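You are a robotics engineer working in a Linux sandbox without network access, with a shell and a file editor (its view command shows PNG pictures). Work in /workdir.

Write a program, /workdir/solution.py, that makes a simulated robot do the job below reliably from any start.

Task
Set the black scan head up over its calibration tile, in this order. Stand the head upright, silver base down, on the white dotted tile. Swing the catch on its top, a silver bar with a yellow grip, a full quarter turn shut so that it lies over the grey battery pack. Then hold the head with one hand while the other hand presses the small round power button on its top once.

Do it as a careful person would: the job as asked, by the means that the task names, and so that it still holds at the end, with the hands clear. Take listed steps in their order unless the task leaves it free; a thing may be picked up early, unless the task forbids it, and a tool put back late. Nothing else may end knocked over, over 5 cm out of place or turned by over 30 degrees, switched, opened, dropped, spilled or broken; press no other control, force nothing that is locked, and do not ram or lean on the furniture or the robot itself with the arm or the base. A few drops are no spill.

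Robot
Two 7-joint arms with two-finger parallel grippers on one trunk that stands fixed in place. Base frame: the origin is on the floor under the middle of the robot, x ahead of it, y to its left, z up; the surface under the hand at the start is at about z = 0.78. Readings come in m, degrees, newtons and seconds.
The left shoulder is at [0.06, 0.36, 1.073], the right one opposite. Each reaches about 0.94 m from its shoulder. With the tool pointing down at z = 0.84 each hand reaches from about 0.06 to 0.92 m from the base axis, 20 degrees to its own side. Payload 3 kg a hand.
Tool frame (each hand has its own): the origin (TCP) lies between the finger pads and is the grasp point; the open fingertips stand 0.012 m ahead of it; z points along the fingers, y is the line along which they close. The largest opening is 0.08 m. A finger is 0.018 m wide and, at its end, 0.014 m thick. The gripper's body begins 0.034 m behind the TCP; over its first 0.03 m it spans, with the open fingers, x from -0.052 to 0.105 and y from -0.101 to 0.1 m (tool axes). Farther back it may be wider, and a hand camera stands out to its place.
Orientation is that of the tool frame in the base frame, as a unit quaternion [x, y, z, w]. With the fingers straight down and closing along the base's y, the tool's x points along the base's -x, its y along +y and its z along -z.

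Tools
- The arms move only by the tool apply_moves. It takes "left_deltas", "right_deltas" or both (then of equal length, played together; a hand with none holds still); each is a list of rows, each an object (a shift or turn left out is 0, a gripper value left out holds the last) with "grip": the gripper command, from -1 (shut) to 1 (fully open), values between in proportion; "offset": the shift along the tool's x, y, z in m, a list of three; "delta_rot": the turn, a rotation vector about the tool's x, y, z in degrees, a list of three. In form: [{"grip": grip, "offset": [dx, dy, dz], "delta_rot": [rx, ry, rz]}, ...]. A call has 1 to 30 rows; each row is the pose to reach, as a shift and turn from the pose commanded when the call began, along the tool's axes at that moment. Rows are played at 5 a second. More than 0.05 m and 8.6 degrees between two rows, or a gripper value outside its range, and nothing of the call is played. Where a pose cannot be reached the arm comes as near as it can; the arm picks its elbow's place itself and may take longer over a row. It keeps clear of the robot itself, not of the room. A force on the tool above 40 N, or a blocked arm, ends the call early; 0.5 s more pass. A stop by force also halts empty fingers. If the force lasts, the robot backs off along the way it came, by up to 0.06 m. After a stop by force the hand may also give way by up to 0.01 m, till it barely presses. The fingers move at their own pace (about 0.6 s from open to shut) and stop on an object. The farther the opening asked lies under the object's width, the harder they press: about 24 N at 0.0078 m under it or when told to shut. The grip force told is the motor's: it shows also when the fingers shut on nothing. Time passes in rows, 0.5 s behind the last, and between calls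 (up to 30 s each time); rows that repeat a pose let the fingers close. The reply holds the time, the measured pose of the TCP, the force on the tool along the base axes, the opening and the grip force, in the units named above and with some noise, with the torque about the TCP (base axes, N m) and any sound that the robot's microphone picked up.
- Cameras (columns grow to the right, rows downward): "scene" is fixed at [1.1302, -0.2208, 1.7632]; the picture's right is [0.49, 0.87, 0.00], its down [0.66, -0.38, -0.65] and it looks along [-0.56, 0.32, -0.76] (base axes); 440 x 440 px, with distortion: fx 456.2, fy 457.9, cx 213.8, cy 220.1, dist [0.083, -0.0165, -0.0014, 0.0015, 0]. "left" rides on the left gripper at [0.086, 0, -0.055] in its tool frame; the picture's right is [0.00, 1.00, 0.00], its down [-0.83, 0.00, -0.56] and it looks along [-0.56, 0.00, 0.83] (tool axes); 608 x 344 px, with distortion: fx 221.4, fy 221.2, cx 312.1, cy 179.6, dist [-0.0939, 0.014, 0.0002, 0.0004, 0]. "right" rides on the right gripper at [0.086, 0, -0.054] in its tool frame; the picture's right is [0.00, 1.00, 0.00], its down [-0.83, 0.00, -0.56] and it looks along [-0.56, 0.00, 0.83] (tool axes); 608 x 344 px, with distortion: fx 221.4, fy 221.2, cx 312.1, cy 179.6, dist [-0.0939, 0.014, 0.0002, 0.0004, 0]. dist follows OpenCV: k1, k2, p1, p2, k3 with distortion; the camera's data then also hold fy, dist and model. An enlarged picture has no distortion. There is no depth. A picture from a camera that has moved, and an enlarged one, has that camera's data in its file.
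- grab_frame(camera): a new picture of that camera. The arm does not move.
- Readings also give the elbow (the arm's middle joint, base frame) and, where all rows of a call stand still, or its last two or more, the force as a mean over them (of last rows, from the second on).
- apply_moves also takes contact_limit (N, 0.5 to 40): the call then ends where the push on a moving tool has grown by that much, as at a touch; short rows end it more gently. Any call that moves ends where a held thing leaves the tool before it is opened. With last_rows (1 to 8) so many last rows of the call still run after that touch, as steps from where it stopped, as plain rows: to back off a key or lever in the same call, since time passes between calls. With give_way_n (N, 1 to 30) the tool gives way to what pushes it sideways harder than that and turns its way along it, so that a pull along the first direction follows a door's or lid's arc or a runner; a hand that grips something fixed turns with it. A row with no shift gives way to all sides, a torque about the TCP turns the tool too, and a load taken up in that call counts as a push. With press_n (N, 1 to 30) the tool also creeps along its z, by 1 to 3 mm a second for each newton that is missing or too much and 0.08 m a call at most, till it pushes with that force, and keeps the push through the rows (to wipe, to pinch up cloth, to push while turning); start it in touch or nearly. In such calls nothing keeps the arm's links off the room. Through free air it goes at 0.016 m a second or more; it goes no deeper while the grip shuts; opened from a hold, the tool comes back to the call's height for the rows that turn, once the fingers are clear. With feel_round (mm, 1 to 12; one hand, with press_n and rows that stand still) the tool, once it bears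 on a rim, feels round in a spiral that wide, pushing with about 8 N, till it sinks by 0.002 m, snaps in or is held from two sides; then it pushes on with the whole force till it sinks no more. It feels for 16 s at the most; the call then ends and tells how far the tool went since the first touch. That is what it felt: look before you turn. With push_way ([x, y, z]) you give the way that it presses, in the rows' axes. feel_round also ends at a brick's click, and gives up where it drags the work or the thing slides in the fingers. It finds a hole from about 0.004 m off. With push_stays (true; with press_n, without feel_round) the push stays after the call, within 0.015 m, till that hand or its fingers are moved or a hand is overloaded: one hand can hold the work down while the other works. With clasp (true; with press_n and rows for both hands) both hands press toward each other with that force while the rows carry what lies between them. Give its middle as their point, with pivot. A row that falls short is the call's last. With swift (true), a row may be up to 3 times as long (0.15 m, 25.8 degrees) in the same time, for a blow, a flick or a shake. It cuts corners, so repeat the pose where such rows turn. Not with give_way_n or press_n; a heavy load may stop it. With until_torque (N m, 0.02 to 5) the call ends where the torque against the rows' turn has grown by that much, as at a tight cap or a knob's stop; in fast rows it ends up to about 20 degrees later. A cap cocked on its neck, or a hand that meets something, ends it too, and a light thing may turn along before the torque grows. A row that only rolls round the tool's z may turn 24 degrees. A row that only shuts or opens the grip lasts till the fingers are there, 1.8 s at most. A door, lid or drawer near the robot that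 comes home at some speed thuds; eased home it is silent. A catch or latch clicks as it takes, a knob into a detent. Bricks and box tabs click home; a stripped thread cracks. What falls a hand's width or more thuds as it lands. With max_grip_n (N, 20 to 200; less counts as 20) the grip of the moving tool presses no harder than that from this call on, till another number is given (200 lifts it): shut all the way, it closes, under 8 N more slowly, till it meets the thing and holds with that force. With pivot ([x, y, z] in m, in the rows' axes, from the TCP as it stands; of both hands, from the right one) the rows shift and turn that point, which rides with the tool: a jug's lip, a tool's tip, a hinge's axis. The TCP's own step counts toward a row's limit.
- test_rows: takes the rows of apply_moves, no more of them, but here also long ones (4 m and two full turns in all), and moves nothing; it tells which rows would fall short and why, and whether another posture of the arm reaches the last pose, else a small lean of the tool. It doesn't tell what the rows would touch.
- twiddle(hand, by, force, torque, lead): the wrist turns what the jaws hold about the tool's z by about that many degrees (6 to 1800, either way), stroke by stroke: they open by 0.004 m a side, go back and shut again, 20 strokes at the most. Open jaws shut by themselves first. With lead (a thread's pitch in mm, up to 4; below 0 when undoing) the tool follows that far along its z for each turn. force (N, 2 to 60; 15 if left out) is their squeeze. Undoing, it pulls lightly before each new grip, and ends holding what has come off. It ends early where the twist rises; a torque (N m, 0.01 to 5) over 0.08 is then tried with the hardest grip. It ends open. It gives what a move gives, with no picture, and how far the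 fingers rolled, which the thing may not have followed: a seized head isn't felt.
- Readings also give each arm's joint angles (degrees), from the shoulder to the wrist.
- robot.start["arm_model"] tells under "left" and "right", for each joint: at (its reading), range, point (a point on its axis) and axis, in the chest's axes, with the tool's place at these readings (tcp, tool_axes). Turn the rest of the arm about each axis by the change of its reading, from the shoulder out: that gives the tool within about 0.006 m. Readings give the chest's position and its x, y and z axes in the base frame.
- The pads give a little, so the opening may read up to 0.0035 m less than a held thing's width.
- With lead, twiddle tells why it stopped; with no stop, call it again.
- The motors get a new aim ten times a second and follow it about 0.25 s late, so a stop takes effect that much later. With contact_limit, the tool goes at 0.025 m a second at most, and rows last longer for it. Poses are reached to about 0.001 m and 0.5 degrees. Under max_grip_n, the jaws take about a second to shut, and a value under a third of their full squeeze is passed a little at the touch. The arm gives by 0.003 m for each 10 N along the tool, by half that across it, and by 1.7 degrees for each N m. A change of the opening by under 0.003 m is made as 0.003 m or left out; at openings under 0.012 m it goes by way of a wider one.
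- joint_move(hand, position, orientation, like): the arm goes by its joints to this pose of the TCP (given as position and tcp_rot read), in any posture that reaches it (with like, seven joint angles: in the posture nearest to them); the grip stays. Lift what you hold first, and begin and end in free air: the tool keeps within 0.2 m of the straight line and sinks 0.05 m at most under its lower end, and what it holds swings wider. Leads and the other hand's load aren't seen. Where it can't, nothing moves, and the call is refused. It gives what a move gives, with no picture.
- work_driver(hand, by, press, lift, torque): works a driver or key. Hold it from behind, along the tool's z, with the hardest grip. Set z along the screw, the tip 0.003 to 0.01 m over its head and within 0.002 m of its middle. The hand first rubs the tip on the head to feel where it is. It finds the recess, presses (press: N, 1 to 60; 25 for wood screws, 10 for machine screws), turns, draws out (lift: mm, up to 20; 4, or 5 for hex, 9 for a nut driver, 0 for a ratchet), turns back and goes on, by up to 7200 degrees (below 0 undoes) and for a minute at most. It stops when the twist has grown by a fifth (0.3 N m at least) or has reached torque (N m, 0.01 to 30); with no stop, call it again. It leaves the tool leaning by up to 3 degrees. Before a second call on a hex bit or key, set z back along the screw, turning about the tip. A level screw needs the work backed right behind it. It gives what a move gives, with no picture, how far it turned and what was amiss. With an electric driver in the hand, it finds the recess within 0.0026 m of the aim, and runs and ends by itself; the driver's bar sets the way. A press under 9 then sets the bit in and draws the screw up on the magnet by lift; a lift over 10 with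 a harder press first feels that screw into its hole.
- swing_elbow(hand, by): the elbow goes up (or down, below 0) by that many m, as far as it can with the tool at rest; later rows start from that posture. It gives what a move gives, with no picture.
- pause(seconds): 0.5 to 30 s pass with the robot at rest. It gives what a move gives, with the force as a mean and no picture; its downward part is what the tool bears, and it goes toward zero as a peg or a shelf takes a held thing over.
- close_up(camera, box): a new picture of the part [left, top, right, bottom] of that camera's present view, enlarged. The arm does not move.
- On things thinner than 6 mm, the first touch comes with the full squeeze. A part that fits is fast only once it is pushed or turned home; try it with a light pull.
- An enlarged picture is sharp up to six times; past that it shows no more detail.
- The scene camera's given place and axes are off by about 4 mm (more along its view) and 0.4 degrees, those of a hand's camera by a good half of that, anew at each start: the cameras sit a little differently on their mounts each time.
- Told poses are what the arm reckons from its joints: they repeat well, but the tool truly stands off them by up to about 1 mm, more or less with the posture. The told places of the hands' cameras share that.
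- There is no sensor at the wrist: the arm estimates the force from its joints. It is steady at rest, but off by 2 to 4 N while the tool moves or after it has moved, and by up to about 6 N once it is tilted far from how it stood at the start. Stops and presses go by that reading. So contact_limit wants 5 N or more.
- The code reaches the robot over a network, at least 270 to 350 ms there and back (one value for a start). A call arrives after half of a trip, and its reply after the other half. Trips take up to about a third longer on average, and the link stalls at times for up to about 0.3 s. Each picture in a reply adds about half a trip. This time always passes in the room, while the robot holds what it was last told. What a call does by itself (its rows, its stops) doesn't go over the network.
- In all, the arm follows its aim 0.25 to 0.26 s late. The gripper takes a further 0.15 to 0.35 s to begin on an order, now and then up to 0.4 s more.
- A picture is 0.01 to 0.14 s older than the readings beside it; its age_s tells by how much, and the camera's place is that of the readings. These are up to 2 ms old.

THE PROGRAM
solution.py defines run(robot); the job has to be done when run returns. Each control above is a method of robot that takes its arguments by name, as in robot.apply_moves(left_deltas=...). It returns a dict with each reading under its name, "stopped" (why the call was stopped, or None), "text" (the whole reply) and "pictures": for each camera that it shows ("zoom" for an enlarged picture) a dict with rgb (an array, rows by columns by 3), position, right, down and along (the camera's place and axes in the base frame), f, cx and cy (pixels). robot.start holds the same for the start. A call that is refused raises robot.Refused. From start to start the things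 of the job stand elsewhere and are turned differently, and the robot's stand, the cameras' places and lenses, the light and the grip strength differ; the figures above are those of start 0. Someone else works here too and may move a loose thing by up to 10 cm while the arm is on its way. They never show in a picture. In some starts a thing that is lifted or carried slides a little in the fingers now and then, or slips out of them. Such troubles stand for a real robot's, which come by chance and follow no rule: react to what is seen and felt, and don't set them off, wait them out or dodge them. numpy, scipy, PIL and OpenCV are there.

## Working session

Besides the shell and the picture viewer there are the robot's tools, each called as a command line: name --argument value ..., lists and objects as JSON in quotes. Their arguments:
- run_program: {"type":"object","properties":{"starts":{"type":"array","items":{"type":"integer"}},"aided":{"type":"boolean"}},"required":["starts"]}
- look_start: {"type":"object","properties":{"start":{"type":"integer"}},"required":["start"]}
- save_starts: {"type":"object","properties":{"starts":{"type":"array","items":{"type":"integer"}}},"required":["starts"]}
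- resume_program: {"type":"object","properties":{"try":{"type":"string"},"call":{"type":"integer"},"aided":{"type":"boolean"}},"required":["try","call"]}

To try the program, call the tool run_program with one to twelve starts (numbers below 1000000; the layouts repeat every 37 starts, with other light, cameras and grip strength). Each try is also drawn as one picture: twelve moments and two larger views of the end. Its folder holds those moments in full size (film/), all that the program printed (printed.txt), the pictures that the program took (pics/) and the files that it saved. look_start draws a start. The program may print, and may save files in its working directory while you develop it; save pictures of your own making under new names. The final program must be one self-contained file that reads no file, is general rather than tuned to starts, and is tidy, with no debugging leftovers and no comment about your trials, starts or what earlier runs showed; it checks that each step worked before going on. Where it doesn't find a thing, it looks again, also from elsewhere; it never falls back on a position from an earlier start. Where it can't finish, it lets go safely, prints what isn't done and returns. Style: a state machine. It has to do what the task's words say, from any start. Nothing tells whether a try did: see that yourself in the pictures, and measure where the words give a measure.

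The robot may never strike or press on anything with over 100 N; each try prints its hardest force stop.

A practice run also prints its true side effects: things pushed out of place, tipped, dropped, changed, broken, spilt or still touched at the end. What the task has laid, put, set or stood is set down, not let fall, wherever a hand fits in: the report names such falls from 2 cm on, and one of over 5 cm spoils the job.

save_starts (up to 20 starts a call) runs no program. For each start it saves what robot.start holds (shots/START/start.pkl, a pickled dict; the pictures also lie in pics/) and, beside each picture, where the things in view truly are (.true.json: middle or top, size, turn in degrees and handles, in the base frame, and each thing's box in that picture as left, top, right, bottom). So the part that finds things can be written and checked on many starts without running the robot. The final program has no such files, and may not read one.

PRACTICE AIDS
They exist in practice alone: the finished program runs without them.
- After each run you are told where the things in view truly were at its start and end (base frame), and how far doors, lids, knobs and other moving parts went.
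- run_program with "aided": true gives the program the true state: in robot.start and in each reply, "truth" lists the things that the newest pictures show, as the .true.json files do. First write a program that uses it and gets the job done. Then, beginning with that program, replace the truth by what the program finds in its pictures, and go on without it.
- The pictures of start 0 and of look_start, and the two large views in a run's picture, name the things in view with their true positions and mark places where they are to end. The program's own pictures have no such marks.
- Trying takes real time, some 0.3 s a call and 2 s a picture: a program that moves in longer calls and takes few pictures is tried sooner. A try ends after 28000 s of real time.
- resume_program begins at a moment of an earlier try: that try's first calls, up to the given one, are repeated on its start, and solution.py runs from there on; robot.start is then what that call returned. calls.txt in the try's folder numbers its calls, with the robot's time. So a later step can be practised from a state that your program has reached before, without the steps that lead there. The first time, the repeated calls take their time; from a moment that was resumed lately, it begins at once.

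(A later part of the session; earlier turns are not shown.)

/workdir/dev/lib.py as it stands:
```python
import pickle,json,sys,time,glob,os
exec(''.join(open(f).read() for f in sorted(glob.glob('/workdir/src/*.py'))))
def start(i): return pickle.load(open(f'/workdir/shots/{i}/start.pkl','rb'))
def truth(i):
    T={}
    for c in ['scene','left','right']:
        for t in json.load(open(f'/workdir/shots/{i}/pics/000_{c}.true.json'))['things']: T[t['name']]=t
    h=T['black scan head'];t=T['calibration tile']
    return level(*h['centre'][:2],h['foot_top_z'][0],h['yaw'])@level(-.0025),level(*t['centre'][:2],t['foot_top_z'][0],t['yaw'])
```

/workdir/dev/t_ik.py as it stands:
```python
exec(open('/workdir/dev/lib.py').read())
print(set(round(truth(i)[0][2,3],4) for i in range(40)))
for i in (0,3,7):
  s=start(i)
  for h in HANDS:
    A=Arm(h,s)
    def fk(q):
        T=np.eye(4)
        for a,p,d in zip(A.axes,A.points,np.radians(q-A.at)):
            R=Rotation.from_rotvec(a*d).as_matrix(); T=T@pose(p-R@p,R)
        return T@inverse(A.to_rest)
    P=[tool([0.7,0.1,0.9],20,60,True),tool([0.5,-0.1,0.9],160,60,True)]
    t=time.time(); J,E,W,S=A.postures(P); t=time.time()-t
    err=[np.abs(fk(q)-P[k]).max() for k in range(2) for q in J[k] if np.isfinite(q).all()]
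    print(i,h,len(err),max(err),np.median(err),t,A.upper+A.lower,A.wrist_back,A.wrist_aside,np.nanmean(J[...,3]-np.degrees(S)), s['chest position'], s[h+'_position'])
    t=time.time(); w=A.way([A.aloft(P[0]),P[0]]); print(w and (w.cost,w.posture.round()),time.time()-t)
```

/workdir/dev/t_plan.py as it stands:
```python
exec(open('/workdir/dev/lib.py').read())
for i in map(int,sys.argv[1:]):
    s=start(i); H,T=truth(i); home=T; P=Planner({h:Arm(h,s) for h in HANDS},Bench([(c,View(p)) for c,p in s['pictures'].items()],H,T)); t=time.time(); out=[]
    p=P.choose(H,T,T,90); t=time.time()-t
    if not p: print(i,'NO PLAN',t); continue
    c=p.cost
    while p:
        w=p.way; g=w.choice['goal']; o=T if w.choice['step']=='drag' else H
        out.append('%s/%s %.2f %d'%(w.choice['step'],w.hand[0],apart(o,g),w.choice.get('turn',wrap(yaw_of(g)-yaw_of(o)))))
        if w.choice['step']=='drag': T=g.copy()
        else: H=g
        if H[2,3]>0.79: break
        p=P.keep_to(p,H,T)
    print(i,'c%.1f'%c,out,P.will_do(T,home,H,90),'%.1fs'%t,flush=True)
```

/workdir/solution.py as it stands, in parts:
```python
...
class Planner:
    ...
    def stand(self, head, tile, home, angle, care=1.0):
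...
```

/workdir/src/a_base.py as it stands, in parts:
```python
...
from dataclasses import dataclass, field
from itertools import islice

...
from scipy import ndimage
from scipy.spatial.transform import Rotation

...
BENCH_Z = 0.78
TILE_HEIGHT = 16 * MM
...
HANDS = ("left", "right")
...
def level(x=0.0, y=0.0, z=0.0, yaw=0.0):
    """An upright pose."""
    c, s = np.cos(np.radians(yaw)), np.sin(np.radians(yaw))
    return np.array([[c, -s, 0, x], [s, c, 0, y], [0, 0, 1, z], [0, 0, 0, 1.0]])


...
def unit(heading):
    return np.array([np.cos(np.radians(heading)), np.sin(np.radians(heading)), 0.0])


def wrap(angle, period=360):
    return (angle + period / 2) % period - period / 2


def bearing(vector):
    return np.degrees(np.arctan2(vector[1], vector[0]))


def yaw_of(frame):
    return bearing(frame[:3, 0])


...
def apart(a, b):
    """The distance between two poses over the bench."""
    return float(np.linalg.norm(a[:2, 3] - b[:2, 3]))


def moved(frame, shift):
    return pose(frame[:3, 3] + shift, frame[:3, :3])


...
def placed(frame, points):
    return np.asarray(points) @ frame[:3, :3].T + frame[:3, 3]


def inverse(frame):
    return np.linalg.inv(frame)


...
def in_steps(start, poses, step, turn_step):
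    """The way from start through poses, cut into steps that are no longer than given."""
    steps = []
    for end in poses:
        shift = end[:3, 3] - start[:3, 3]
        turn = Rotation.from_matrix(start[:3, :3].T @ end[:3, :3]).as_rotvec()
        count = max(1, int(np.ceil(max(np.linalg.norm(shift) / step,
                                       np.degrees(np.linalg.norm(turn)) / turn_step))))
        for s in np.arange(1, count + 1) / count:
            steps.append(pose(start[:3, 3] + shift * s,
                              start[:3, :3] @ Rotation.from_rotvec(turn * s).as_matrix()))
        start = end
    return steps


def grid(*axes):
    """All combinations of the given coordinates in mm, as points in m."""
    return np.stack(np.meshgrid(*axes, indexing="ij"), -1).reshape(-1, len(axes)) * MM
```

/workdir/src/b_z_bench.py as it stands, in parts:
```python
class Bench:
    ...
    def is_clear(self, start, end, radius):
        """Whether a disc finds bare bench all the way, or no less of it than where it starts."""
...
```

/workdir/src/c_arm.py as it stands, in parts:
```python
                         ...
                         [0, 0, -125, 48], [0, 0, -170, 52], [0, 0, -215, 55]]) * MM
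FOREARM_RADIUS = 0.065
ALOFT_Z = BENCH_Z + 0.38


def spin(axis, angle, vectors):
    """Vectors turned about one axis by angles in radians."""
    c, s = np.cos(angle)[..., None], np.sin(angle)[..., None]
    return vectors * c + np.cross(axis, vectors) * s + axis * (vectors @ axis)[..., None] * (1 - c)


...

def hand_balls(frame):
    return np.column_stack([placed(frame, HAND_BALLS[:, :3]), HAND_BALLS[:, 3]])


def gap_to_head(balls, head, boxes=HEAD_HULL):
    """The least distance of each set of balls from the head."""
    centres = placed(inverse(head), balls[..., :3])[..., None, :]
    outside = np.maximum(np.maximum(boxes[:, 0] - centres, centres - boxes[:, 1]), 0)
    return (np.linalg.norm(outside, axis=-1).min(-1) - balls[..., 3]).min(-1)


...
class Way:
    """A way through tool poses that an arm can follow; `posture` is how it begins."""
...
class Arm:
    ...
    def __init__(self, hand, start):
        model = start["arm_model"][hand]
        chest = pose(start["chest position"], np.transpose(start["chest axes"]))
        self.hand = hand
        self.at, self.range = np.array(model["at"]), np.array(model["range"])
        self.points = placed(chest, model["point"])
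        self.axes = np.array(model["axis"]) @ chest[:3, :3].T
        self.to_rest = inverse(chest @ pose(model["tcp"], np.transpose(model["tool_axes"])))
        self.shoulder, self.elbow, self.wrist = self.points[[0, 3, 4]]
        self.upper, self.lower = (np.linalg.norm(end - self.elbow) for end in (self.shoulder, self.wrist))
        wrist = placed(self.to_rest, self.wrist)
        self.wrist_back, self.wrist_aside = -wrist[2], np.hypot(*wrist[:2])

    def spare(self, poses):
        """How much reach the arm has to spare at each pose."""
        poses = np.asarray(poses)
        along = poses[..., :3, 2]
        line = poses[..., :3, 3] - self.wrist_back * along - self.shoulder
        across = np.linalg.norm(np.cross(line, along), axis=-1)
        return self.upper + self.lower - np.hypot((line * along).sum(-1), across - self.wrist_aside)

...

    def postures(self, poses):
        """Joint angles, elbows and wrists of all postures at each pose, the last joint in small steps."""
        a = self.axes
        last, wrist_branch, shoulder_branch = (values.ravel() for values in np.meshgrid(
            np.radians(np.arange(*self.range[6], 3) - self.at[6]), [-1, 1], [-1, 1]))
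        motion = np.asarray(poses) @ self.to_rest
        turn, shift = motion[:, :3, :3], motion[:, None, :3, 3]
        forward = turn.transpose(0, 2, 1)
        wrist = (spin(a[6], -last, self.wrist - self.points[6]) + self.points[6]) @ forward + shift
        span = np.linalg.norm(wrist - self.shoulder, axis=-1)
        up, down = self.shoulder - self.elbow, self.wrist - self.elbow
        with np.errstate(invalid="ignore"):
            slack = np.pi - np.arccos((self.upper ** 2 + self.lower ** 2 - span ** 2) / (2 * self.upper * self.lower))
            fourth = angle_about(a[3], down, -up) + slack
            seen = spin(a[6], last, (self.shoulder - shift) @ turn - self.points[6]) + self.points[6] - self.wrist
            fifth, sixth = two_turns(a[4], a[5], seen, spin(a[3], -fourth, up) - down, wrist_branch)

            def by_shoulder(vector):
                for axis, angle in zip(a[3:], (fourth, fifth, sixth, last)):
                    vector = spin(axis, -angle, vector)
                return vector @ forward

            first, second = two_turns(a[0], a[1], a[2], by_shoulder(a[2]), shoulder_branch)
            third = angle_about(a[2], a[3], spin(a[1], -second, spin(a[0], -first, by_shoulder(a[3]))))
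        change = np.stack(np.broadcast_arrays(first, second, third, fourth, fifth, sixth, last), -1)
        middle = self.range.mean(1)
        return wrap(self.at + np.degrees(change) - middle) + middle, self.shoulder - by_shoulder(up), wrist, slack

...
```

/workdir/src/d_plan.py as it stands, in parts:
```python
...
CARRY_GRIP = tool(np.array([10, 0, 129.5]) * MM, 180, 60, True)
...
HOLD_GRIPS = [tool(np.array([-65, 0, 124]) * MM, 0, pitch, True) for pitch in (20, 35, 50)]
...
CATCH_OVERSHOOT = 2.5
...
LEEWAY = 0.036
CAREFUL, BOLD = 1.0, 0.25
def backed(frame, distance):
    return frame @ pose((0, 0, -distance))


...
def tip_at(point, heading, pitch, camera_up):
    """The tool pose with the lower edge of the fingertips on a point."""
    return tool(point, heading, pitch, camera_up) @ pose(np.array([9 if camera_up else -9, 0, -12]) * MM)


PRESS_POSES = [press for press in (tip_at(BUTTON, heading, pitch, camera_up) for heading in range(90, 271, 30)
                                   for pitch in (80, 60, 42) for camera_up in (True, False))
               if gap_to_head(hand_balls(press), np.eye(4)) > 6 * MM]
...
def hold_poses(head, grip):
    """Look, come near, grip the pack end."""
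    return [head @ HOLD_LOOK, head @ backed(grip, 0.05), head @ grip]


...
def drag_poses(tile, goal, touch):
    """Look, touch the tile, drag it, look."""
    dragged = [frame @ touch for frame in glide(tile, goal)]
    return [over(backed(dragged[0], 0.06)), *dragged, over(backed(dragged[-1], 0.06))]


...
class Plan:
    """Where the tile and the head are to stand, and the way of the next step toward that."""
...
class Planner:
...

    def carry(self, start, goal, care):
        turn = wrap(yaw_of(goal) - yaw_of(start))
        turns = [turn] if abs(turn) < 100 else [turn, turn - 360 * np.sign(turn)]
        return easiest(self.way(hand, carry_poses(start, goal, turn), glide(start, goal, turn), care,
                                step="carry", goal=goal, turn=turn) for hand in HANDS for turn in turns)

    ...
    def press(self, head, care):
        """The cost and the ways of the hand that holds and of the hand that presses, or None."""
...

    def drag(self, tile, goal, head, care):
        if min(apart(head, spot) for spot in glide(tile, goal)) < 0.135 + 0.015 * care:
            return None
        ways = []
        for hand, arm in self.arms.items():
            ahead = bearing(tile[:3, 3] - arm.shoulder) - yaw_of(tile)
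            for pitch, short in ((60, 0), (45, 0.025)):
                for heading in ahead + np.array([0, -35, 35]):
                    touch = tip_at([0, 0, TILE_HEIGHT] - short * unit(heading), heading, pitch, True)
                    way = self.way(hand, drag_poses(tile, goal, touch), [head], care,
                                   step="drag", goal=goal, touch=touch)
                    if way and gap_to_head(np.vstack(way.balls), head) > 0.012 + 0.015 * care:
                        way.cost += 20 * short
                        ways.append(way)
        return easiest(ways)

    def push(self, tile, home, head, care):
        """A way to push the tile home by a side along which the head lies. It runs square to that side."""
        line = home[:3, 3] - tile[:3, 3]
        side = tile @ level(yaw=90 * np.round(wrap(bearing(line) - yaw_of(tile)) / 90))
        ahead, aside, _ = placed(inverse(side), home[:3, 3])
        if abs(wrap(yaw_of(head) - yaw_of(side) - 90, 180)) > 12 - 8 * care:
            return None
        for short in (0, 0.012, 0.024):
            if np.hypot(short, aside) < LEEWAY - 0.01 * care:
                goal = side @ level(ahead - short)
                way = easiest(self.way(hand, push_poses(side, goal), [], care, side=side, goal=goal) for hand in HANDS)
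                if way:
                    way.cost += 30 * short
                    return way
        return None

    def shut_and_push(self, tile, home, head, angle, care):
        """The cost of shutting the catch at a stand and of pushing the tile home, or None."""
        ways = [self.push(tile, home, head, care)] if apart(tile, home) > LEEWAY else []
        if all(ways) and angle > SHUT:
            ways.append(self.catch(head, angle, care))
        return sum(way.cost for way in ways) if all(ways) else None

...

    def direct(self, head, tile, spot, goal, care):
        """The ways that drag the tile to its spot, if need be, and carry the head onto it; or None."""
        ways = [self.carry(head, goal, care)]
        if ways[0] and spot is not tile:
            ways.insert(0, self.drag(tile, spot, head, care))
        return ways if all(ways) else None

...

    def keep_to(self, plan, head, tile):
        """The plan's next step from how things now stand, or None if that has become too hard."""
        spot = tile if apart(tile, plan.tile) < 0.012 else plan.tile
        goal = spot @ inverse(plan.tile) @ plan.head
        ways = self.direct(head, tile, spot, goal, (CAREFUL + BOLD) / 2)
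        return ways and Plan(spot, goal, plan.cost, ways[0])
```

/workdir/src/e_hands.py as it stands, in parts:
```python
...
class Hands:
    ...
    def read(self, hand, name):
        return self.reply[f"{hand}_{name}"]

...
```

```bash
cd /workdir; python3 - <<'EOF'
s=open('/workdir/src/c_arm.py').read()
a=s.index('def spin'); b=s.index('def hand_balls')
s=s[:a]+'''def crossing(axis):
    """The matrix that gives axis x vector for rows of vectors."""
    x, y, z = axis
    return np.array([[0, z, -y], [-z, 0, x], [y, -x, 0]])


def dots(a, b):
    return np.einsum("...i,...i", a, b)


def spin(axis, angle, vectors):
    """Vectors turned about one axis by angles in radians."""
    along = vectors @ np.outer(axis, axis)
    return along + (vectors - along) * np.cos(angle)[:, None] + vectors @ crossing(axis) * np.sin(angle)[:, None]


def angle_about(axis, a, b):
    return np.arctan2(dots(a @ crossing(axis), b), dots(a, b) - (a @ axis) * (b @ axis))


def two_turns(outer, inner, a, b):
    """Both pairs of angles about two crossed axes that turn a into b; NaN where there are none."""
    a, b = (np.vstack([vectors, vectors]) for vectors in np.broadcast_arrays(a, b))
    u, v = b @ outer, a @ inner
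    with np.errstate(invalid="ignore"):
        w = np.repeat([1, -1], len(a) // 2) * np.sqrt(dots(a, a) - u * u - v * v)
    between = np.column_stack([u, v, w]) @ [outer, inner, inner @ crossing(outer)]
    return angle_about(outer, between, b), angle_about(inner, a, between)


'''+s[b:]
a=s.index('    def postures')
s=s[:a]+'''    def postures(self, poses, margin):
        """All postures that reach the poses within the joints' ranges, with the last joint in small steps.

        Gives for each the number of its pose, its joint angles, its elbow and its wrist.
        """
        axes, middle, half = self.axes, self.range.mean(1), np.ptp(self.range, axis=1) / 2
        motion = np.asarray(poses) @ self.to_rest
        steps = np.radians(np.arange(margin - half[6], half[6] - margin, 3) + middle[6] - self.at[6])
        number, turns = np.repeat(np.arange(len(poses)), len(steps)), np.tile(steps, len(poses))[:, None]

        def readings():
            joints = slice(7 - turns.shape[1], 7)
            return wrap(self.at[joints] + np.degrees(turns) - middle[joints]) + middle[joints]

        def in_range():
            joints = slice(7 - turns.shape[1], 7)
            return (abs(readings() - middle[joints]) <= half[joints] - margin + 1e-6).all(1)

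        def from_hand(vector, joints):
            """Where a vector fixed to an earlier link points, given the turns of the joints after it."""
            for joint in joints:
                vector = spin(axes[joint], -turns[:, joint - 7], vector)
            return np.einsum("nij,nj->ni", motion[number, :3, :3], vector)

        up, down = self.shoulder - self.elbow, self.wrist - self.elbow
        shoulder = np.einsum("nji,nj->ni", motion[:, :3, :3], self.shoulder - motion[:, :3, 3])
        line = spin(axes[6], turns[:, 0], shoulder[number] - self.points[6]) + self.points[6] - self.wrist
        cosine = (dots(line, line) - self.upper ** 2 - self.lower ** 2) / (2 * self.upper * self.lower)
        number, turns, line, cosine = (values[abs(cosine) < 1] for values in (number, turns, line, cosine))
        fourth = self.straight + np.arccos(cosine)
        wrist_turns = two_turns(axes[4], axes[5], line, spin(axes[3], -fourth, up) - down)
        number, turns = np.tile(number, 2), np.column_stack([np.tile(fourth, 2), *wrist_turns, np.tile(turns[:, 0], 2)])
        keep = in_range()
        number, turns = number[keep], turns[keep]

        along, across = from_hand(axes[2], range(3, 7)), from_hand(axes[3], range(3, 7))
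        first, second = two_turns(axes[0], axes[1], axes[2], along)
        third = angle_about(axes[2], axes[3], spin(axes[1], -second, spin(axes[0], -first, np.tile(across, (2, 1)))))
        number, turns = np.tile(number, 2), np.column_stack([first, second, third, np.tile(turns, (2, 1))])
        keep = in_range()
        number, turns = number[keep], turns[keep]
        elbows = self.shoulder - from_hand(up, range(3, 7))
        return number, readings(), elbows, elbows + from_hand(down, range(4, 7))

    def reaches(self, poses, care):
        """Whether some posture reaches each of the poses. `care` scales the margins to be kept."""
        return self.spare(poses).min() > 0.012 * care and len(set(self.postures(poses, 8 * care)[0])) == len(poses)

    def way(self, poses, heads, care):
        """The easiest way through the poses, or None. `heads` are the poses that the head takes meanwhile."""
        if not self.reaches(poses, care):
            return None
        steps = [poses[0]] + in_steps(poses[0], poses[1:], 0.08, 20)
        number, joints, elbows, wrists = self.postures(steps, 8 * care)
        shares = np.array([0.4, 0.7, 1.0])[:, None]
        forearms = elbows[:, None] * (1 - shares) + wrists[:, None] * shares
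        forearms = np.dstack([forearms, np.full(forearms.shape[:2], FOREARM_RADIUS)])
        margins = np.minimum(joints - self.range[:, 0], self.range[:, 1] - joints)
        bend = joints[:, 3] - self.at[3] - np.degrees(self.straight)
        strain = (np.exp(-margins / 15).sum(1) + 2 * np.exp(-bend / 20)
                  + 4 * np.maximum(self.shoulder[2] + 0.1 - elbows[:, 2], 0)
                  + 0.1 * (((joints - EASY_POSTURE) / 90)[:, :5] ** 2).sum(1))
        lowest = forearms[..., 2].min(1) - FOREARM_RADIUS - BENCH_Z
        chosen, links, total = [], [], None
        for k, step in enumerate(steps):
            here = np.flatnonzero((number == k) & (lowest > 0.04))
            if heads and (lowest[here] < 0.23).any():
                here = here[gap_to_head(forearms[here], min(heads, key=lambda head: apart(head, step))) > 0.01]
            if not len(here):
                return None
            if chosen:
                jump = cdist(joints[here], joints[chosen[-1]])
                through = total + np.where(jump < 55, (jump / 60) ** 2, np.inf)
                links.append(through.argmin(1))
            total = strain[here] + (through.min(1) if chosen else 0)
            chosen.append(here)
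            if not np.isfinite(total.min()):
                return None
        picks = [total.argmin()]
        for link in links[::-1]:
            picks.insert(0, link[picks[0]])
        picks = [here[pick] for here, pick in zip(chosen, picks)]
        balls = [np.vstack([hand_balls(step), forearms[pick]]) for step, pick in zip(steps, picks)]
        return Way(self.hand, poses, total.min() / len(steps), joints[picks[0]], steps, balls)
'''
s=s.replace("        wrist = placed(self.to_rest, self.wrist)\n","        self.straight = angle_about(self.axes[3], self.wrist - self.elbow, self.elbow - self.shoulder)\n        wrist = placed(self.to_rest, self.wrist)\n")
s=s.replace("FOREARM_RADIUS = 0.065\n","FOREARM_RADIUS = 0.065\nEASY_POSTURE = np.array([0, 0, 0, 100, 0, 90, 0])\n")
s=s.replace("across = np.linalg.norm(np.cross(line, along), axis=-1)\n        return self.upper + self.lower - np.hypot((line * along).sum(-1), across - self.wrist_aside)","ahead = dots(line, along)\n        return self.upper + self.lower - np.hypot(ahead, np.sqrt(dots(line, line) - ahead ** 2) - self.wrist_aside)")
open('/workdir/src/c_arm.py','w').write(s)

s=open('/workdir/src/a_base.py').read()
s=s.replace("from scipy.spatial.transform","from scipy.spatial.distance import cdist\nfrom scipy.spatial.transform")
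a=s.index("        for s in np.arange(1, count + 1) / count:"); b=s.index("        start = end")
s=s[:a]+'''        shares = np.arange(1, count + 1)[:, None] / count
        steps += map(pose, start[:3, 3] + shift * shares, start[:3, :3] @ Rotation.from_rotvec(turn * shares).as_matrix())
'''+s[b:]
open('/workdir/src/a_base.py','w').write(s)

s=open('/workdir/src/d_plan.py').read()
a=s.index("    def drag(self"); b=s.index("    def push(self")
s=s[:a]+'''    def drags(self, tile, goal, care):
        """All ways to drag the tile to a goal, the easiest first."""
        ways = []
        for hand, arm in self.arms.items():
            ahead = bearing(tile[:3, 3] - arm.shoulder) - yaw_of(tile)
            for pitch, short in ((60, 0), (45, 0.025)):
                for heading in ahead + np.array([0, -35, 35]):
                    touch = tip_at([0, 0, TILE_HEIGHT] - short * unit(heading), heading, pitch, True)
                    way = self.way(hand, drag_poses(tile, goal, touch), [], care, step="drag", goal=goal, touch=touch)
                    if way:
                        way.cost += 20 * short
                        ways.append(way)
        return sorted(ways, key=lambda way: way.cost)

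'''+s[b:]
a=s.index("    def direct(self"); b=s.index("    def keep_to")
s=s[:a]+'''    def keep_to(self, plan, head, tile):
        """The plan's next step from how things now stand, or None if that has become too hard."""
        spot = tile if apart(tile, plan.tile) < 0.012 else plan.tile
        goal = spot @ inverse(plan.tile) @ plan.head
        ways = Search(self, head, tile, (CAREFUL + BOLD) / 2).direct(head, spot, goal)
        return ways and Plan(spot, goal, plan.cost, ways[0])

    def choose(self, head, tile, home, angle):
        """The plan with the least moving about and the least strain, or None."""
        for care in (CAREFUL, BOLD):
            search, plans, rounds = Search(self, head, tile, care), [], 0
            for cost, spots in self.spots(tile, home):
                if plans and (rounds == 2 or cost + 1 > min(plan.cost for plan in plans)):
                    break
                rounds += bool(plans)
                for plan in islice(search.plans(spots, home, angle), 2):
                    plan.cost += cost
                    plans.append(plan)
            if plans:
                return min(plans, key=lambda plan: plan.cost)
        return None


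class Search:
    """The search for ways to bring the head and the tile from where they are to a stand."""

    def __init__(self, planner, head, tile, care):
        self.planner, self.head, self.tile, self.care = planner, head, tile, care
        self.known = {}

    def once(self, method, *poses):
        """What a method of the planner gives for these poses, worked out only the first time."""
        key = (method.__name__, np.array(poses).tobytes())
        if key not in self.known:
            self.known[key] = method(*poses, self.care)
        return self.known[key]

    def direct(self, head, spot, goal):
        """The ways that drag the tile to its spot, if need be, and carry the head onto it; or None."""
        ways = []
        if spot is not self.tile:
            if gap_to_line(head, self.tile, spot) < 0.135 + 0.015 * self.care:
                return None
            ways.append(next((way for way in self.once(self.planner.drags, self.tile, spot)
                              if gap_to_head(np.vstack(way.balls), head) > 0.012 + 0.015 * self.care), None))
        if all(ways):
            ways.append(self.planner.carry(head, goal, self.care))
        return ways if all(ways) else None

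    @cached_property
    def stops(self):
        """Free poses at which the head may be put by, the handiest first."""
        head = self.head
        places = [level(*(head[:2, 3] + shift), BENCH_Z, yaw_of(head)) for shift in grid(*[np.arange(-300, 301, 60)] * 2)]
        stops = [(apart(head, place) + abs(turn) / 700, place @ level(yaw=turn)) for place in places
                 if self.planner.bench.is_clear(head, place, 0.08) for turn in range(-150, 151, 30)]
        return sorted(stops, key=lambda stop: stop[0])

    def by_stop(self, spot, goal):
        """The like, with the head first carried or slid to a stop, to be gripped anew there."""
        planner, head, tile = self.planner, self.head, self.tile
        placers = self.once(planner.carriers, goal)
        found = []
        for effort, stop in self.stops:
            if (gap_to_line(stop, tile, spot) < 0.15 or abs(wrap(yaw_of(goal) - yaw_of(stop))) > 120
                    or not placers & self.once(planner.carriers, stop)):
                continue
            first = self.once(planner.carriers, head) and self.once(planner.carry, head, stop)
            if (not first and head[2, 3] < BENCH_Z + 0.005
                    and gap_to_line(tile, head, stop) > min(0.13, apart(head, tile) - 0.005)):
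                first = self.once(planner.slide, head, stop)
            rest = first and self.direct(stop, spot, goal)
            if rest:
                found.append((1.0 + effort + first.cost + sum(way.cost for way in rest), first))
            if len(found) == 6:
                break
        return min(found, key=lambda route: route[0], default=None)

    def plans(self, spots, home, angle):
        """Plans for the given places of the tile, from the most promising on."""
        planner, trials = self.planner, []
        for spot in spots:
            if spot is not self.tile and not planner.bench.is_clear(self.tile, spot, 0.06):
                continue
            for turn in range(0, 360, 15 if apart(spot, home) < LEEWAY else 90):
                goal = spot @ level(z=TILE_HEIGHT, yaw=turn + CATCH_OVERSHOOT)
                if self.once(planner.carriers, goal) and planner.can_hold(goal, self.care):
                    cost = planner.shut_and_push(spot, home, goal, angle, self.care)
                    if cost is not None:
                        ways = self.direct(self.head, spot, goal)
                        route = ways and (sum(way.cost for way in ways), ways[0])
                        trials.append((cost + abs(wrap(yaw_of(spot) - yaw_of(home))) / 50, route, spot, goal))
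        for cost, route, spot, goal in sorted(trials, key=lambda trial: trial[0] + (trial[1] or [2])[0]):
            pair = planner.press(goal, self.care)
            route = pair and (route or self.by_stop(spot, goal))
            if route:
                yield Plan(spot, goal, cost + pair[0] + route[0], route[1])
'''
s=s.replace('''    def carry(self, start, goal, care):
''','''    def carriers(self, head, care):
        """The hands that can take the head up from a pose, or set it down there."""
        return {hand for hand, arm in self.arms.items()
                if arm.reaches([backed(head @ CARRY_GRIP, 0.12), head @ CARRY_GRIP], care)}

    def can_hold(self, head, care):
        """A quick test of whether one hand reaches the pack end and the other the button."""
        return any(self.arms[presser].spare(head @ PRESS_POSES).max() > 0
                   and any(self.arms[holder].reaches(hold_poses(head, grip), care) for grip in HOLD_GRIPS)
                   for holder, presser in (HANDS, HANDS[::-1]))

    def carry(self, start, goal, care):
''')
open('/workdir/src/d_plan.py','w').write(s)
s=open('/workdir/src/a_base.py').read()
s=s.replace("from itertools","from functools import cached_property\nfrom itertools")
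s=s.replace('''def moved(frame''','''def gap_to_line(frame, start, end):
    """The distance over the bench between a pose and the line from start to end."""
    offset, line = frame[:2, 3] - start[:2, 3], end[:2, 3] - start[:2, 3]
    return float(np.linalg.norm(offset - line * np.clip(offset @ line / max(line @ line, 1e-9), 0, 1)))


def moved(frame''')
open('/workdir/src/a_base.py','w').write(s)
s=open('/workdir/dev/t_ik.py').read()
s=s.replace("J,E,W,S=A.postures(P)","N,J,E,W=A.postures(P,0)").replace("for k in range(2) for q in J[k] if np.isfinite(q).all()","for k,q in zip(N,J)").replace(",np.nanmean(J[...,3]-np.degrees(S)), s['chest position'], s[h+'_position']",",np.ptp(np.linalg.norm(W-E,axis=1)),np.linalg.norm(W[0]-(P[0][:3,3]-0.207*P[0][:3,2]))").replace("P[0]]); print","P[0]],[],1); print")
open('/workdir/dev/t_ik.py','w').write(s)
EOF
python3 dev/t_ik.py | head -5; OMP_NUM_THREADS=1 python3 -m cProfile -s cumtime dev/t_plan.py 0 20 | head -45 | cut -c1-130
```

```text
{np.float64(0.78)}
0 left 89 7.946578639261848e-05 5.940879719279479e-05 0.0012302398681640625 0.7193866725589368 0.20701497984766415 0.08796678362623382 9.58413837776062e-06 0.08792097848764416
(np.float64(0.28334416392276623), array([  98.,   -2.,  -71.,  113.,  -30.,   50., -117.])) 0.0037620067596435547
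0 right 97 0.00011706301469083247 7.673114042827667e-05 0.0009844303131103516 0.7193737979050703 0.20693920358628493 0.08800100500540133 1.6095503108382037e-05 0.08788826864068759
(np.float64(0.17215233969121946), array([  25.,    8.,   12.,  105.,  -16.,   39., -153.])) 0.0032677650451660156
0 c4.2 ['drag/l 0.12 0', 'carry/l 0.41 4'] True 1.0s
20 c6.9 ['slide/l 0.22 30', 'drag/r 0.24 0', 'carry/l 0.26 44'] True 11.8s
         6002977 function calls (5983504 primitive calls) in 14.191 seconds

   Ordered by: cumulative time

   ncalls  tottime  percall  cumtime  percall filename:lineno(function)
    398/1    0.025    0.000   14.194   14.194 {built-in method builtins.exec}
        1    0.004    0.004   14.194   14.194 t_plan.py:1(<module>)
        2    0.001    0.000   12.824    6.412 <string>:858(choose)
       23    0.012    0.001   12.820    0.557 <string>:929(plans)
     3274    0.022    0.000   10.737    0.003 <string>:753(way)
     3274    0.832    0.000   10.450    0.003 <string>:616(way)
16422/13384    0.018    0.000    7.602    0.001 {built-in method builtins.min}
      296    0.001    0.000    7.587    0.026 <string>:688(easiest)
      757    0.004    0.000    7.581    0.010 <string>:689(<genexpr>)
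     3289    0.574    0.000    7.063    0.002 <string>:568(postures)
       19    0.028    0.001    6.568    0.346 <string>:909(by_stop)
     7837    0.016    0.000    6.398    0.001 <string>:881(once)
      214    0.001    0.000    5.322    0.025 <string>:777(slide)
     1498    0.010    0.000    5.315    0.004 <string>:778(<genexpr>)
     6139    0.076    0.000    4.082    0.001 <string>:612(reaches)
       25    0.014    0.001    3.830    0.153 <string>:785(press)
    62491    1.952    0.000    2.345    0.000 <string>:486(spin)
    13156    0.356    0.000    2.156    0.000 <string>:586(from_hand)
       33    0.001    0.000    2.111    0.064 <string>:829(shut_and_push)
       33    0.000    0.000    1.776    0.054 <string>:781(catch)
      693    0.003    0.000    1.772    0.003 <string>:782(<genexpr>)
     6578    0.295    0.000    1.569    0.000 <string>:496(two_turns)
     1270    0.592    0.000    1.440    0.001 <string>:109(in_steps)
       57    0.004    0.000    1.339    0.023 __init__.py:1(<module>)
   140304    1.022    0.000    1.022    0.000 {method 'reduce' of 'numpy.ufunc' objects}
     6578    0.150    0.000    1.000    0.000 <string>:582(in_range)
     9867    0.380    0.000    0.867    0.000 <string>:578(readings)
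      975    0.010    0.000    0.743    0.001 <string>:760(carriers)
    70099    0.249    0.000    0.736    0.000 _linalg.py:2623(norm)
    16449    0.282    0.000    0.719    0.000 <string>:492(angle_about)
    72318    0.031    0.000    0.619    0.000 einsumfunc.py:1057(einsum)
      701    0.003    0.000    0.601    0.001 <string>:888(direct)
    72318    0.588    0.000    0.588    0.000 {built-in method numpy._core._multiarray_umath.c_einsum}
    55873    0.100    0.000    0.585    0.000 <string>:482(dots)
     4282    0.172    0.000    0.558    0.000 <string>:510(gap_to_head)
        2    0.001    0.000    0.555    0.278 <string>:836(will_do)
        1    0.000    0.000    0.527    0.527 <string>:1(<module>)
    489/7    0.003    0.000    0.492    0.070 <frozen importlib._bootstrap>:1349(_find_and_load)
```

```bash
cd /workdir; (OMP_NUM_THREADS=1 timeout 560 python3 dev/t_plan.py $(seq 0 18) > /tmp/a.txt 2>&1 &  OMP_NUM_THREADS=1 timeout 560 python3 dev/t_plan.py $(seq 19 36) > /tmp/b.txt 2>&1; wait); cat /tmp/a.txt /tmp/b.txt
```

```text
0 c4.2 ['drag/l 0.12 0', 'carry/l 0.41 4'] True 0.9s
1 c0.8 ['carry/l 0.29 118'] True 1.5s
2 c6.1 ['carry/l 0.08 -30', 'drag/l 0.18 10', 'carry/l 0.29 64'] True 2.6s
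3 c6.9 ['carry/l 0.12 -90', 'drag/l 0.51 0', 'carry/l 0.21 31'] True 6.2s
4 c5.9 ['slide/r 0.13 -30', 'drag/l 0.18 -10', 'carry/r 0.22 -28'] True 2.8s
5 c7.0 ['carry/l 0.17 -30', 'drag/l 0.21 20', 'carry/l 0.29 13'] True 1.5s
6 c4.1 ['drag/l 0.09 -10', 'carry/l 0.45 104'] True 0.6s
7 c1.0 ['carry/r 0.29 -3'] True 0.8s
8 c1.5 ['carry/l 0.21 56'] True 0.2s
9 c0.8 ['carry/l 0.27 56'] True 0.5s
10 c0.8 ['carry/l 0.22 19'] True 0.9s
11 c1.2 ['carry/r 0.28 20'] True 0.3s
12 c4.2 ['drag/l 0.12 -9', 'carry/l 0.25 127'] True 2.5s
13 c2.0 ['carry/r 0.00 -30', 'carry/l 0.31 -16'] True 4.5s
14 c3.0 ['drag/l 0.03 0', 'carry/r 0.20 -20'] True 1.0s
15 c4.0 ['carry/r 0.12 -30', 'drag/l 0.03 0', 'carry/l 0.24 14'] True 4.2s
16 c5.0 ['drag/l 0.33 -20', 'carry/r 0.23 60'] True 1.6s
17 c2.6 ['drag/r 0.03 0', 'carry/l 0.29 81'] True 1.0s
18 c2.2 ['slide/l 0.06 -30', 'carry/l 0.48 50'] True 3.5s
19 c0.9 ['carry/l 0.22 71'] True 1.1s
20 c6.9 ['slide/l 0.22 30', 'drag/r 0.24 0', 'carry/l 0.26 44'] True 9.7s
21 c5.2 ['drag/l 0.12 -19', 'carry/r 0.24 -22'] True 2.5s
22 c3.0 ['slide/l 0.25 0', 'carry/r 0.21 -30'] True 8.0s
23 c6.8 ['slide/l 0.19 0', 'drag/r 0.15 -20', 'carry/r 0.21 -60'] True 3.9s
24 c2.6 ['drag/l 0.03 0', 'carry/l 0.29 150'] True 0.5s
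25 c2.5 ['drag/l 0.03 0', 'carry/l 0.29 46'] True 0.7s
26 c5.9 ['carry/r 0.12 0', 'drag/l 0.30 10', 'carry/r 0.23 -35'] True 2.9s
27 c2.7 ['slide/r 0.13 30', 'carry/l 0.32 6'] True 2.4s
28 c2.5 ['drag/l 0.03 0', 'carry/l 0.27 117'] True 1.8s
29 c5.0 ['drag/l 0.21 20', 'carry/l 0.53 32'] True 0.7s
30 c5.0 ['drag/l 0.33 -10', 'carry/r 0.20 1'] True 2.0s
31 c7.1 ['carry/l 0.30 90', 'drag/l 0.30 -20', 'carry/l 0.30 -70'] True 2.7s
32 c6.6 ['carry/r 0.08 60', 'drag/l 0.21 20', 'carry/l 0.41 70'] True 1.6s
33 c5.1 ['drag/l 0.15 10', 'carry/l 0.22 37'] True 4.1s
34 c1.5 ['carry/l 0.30 23'] True 0.2s
35 c0.9 ['carry/r 0.19 -25'] True 1.4s
36 c4.5 ['drag/r 0.12 -20', 'carry/l 0.21 82'] True 2.6s
```

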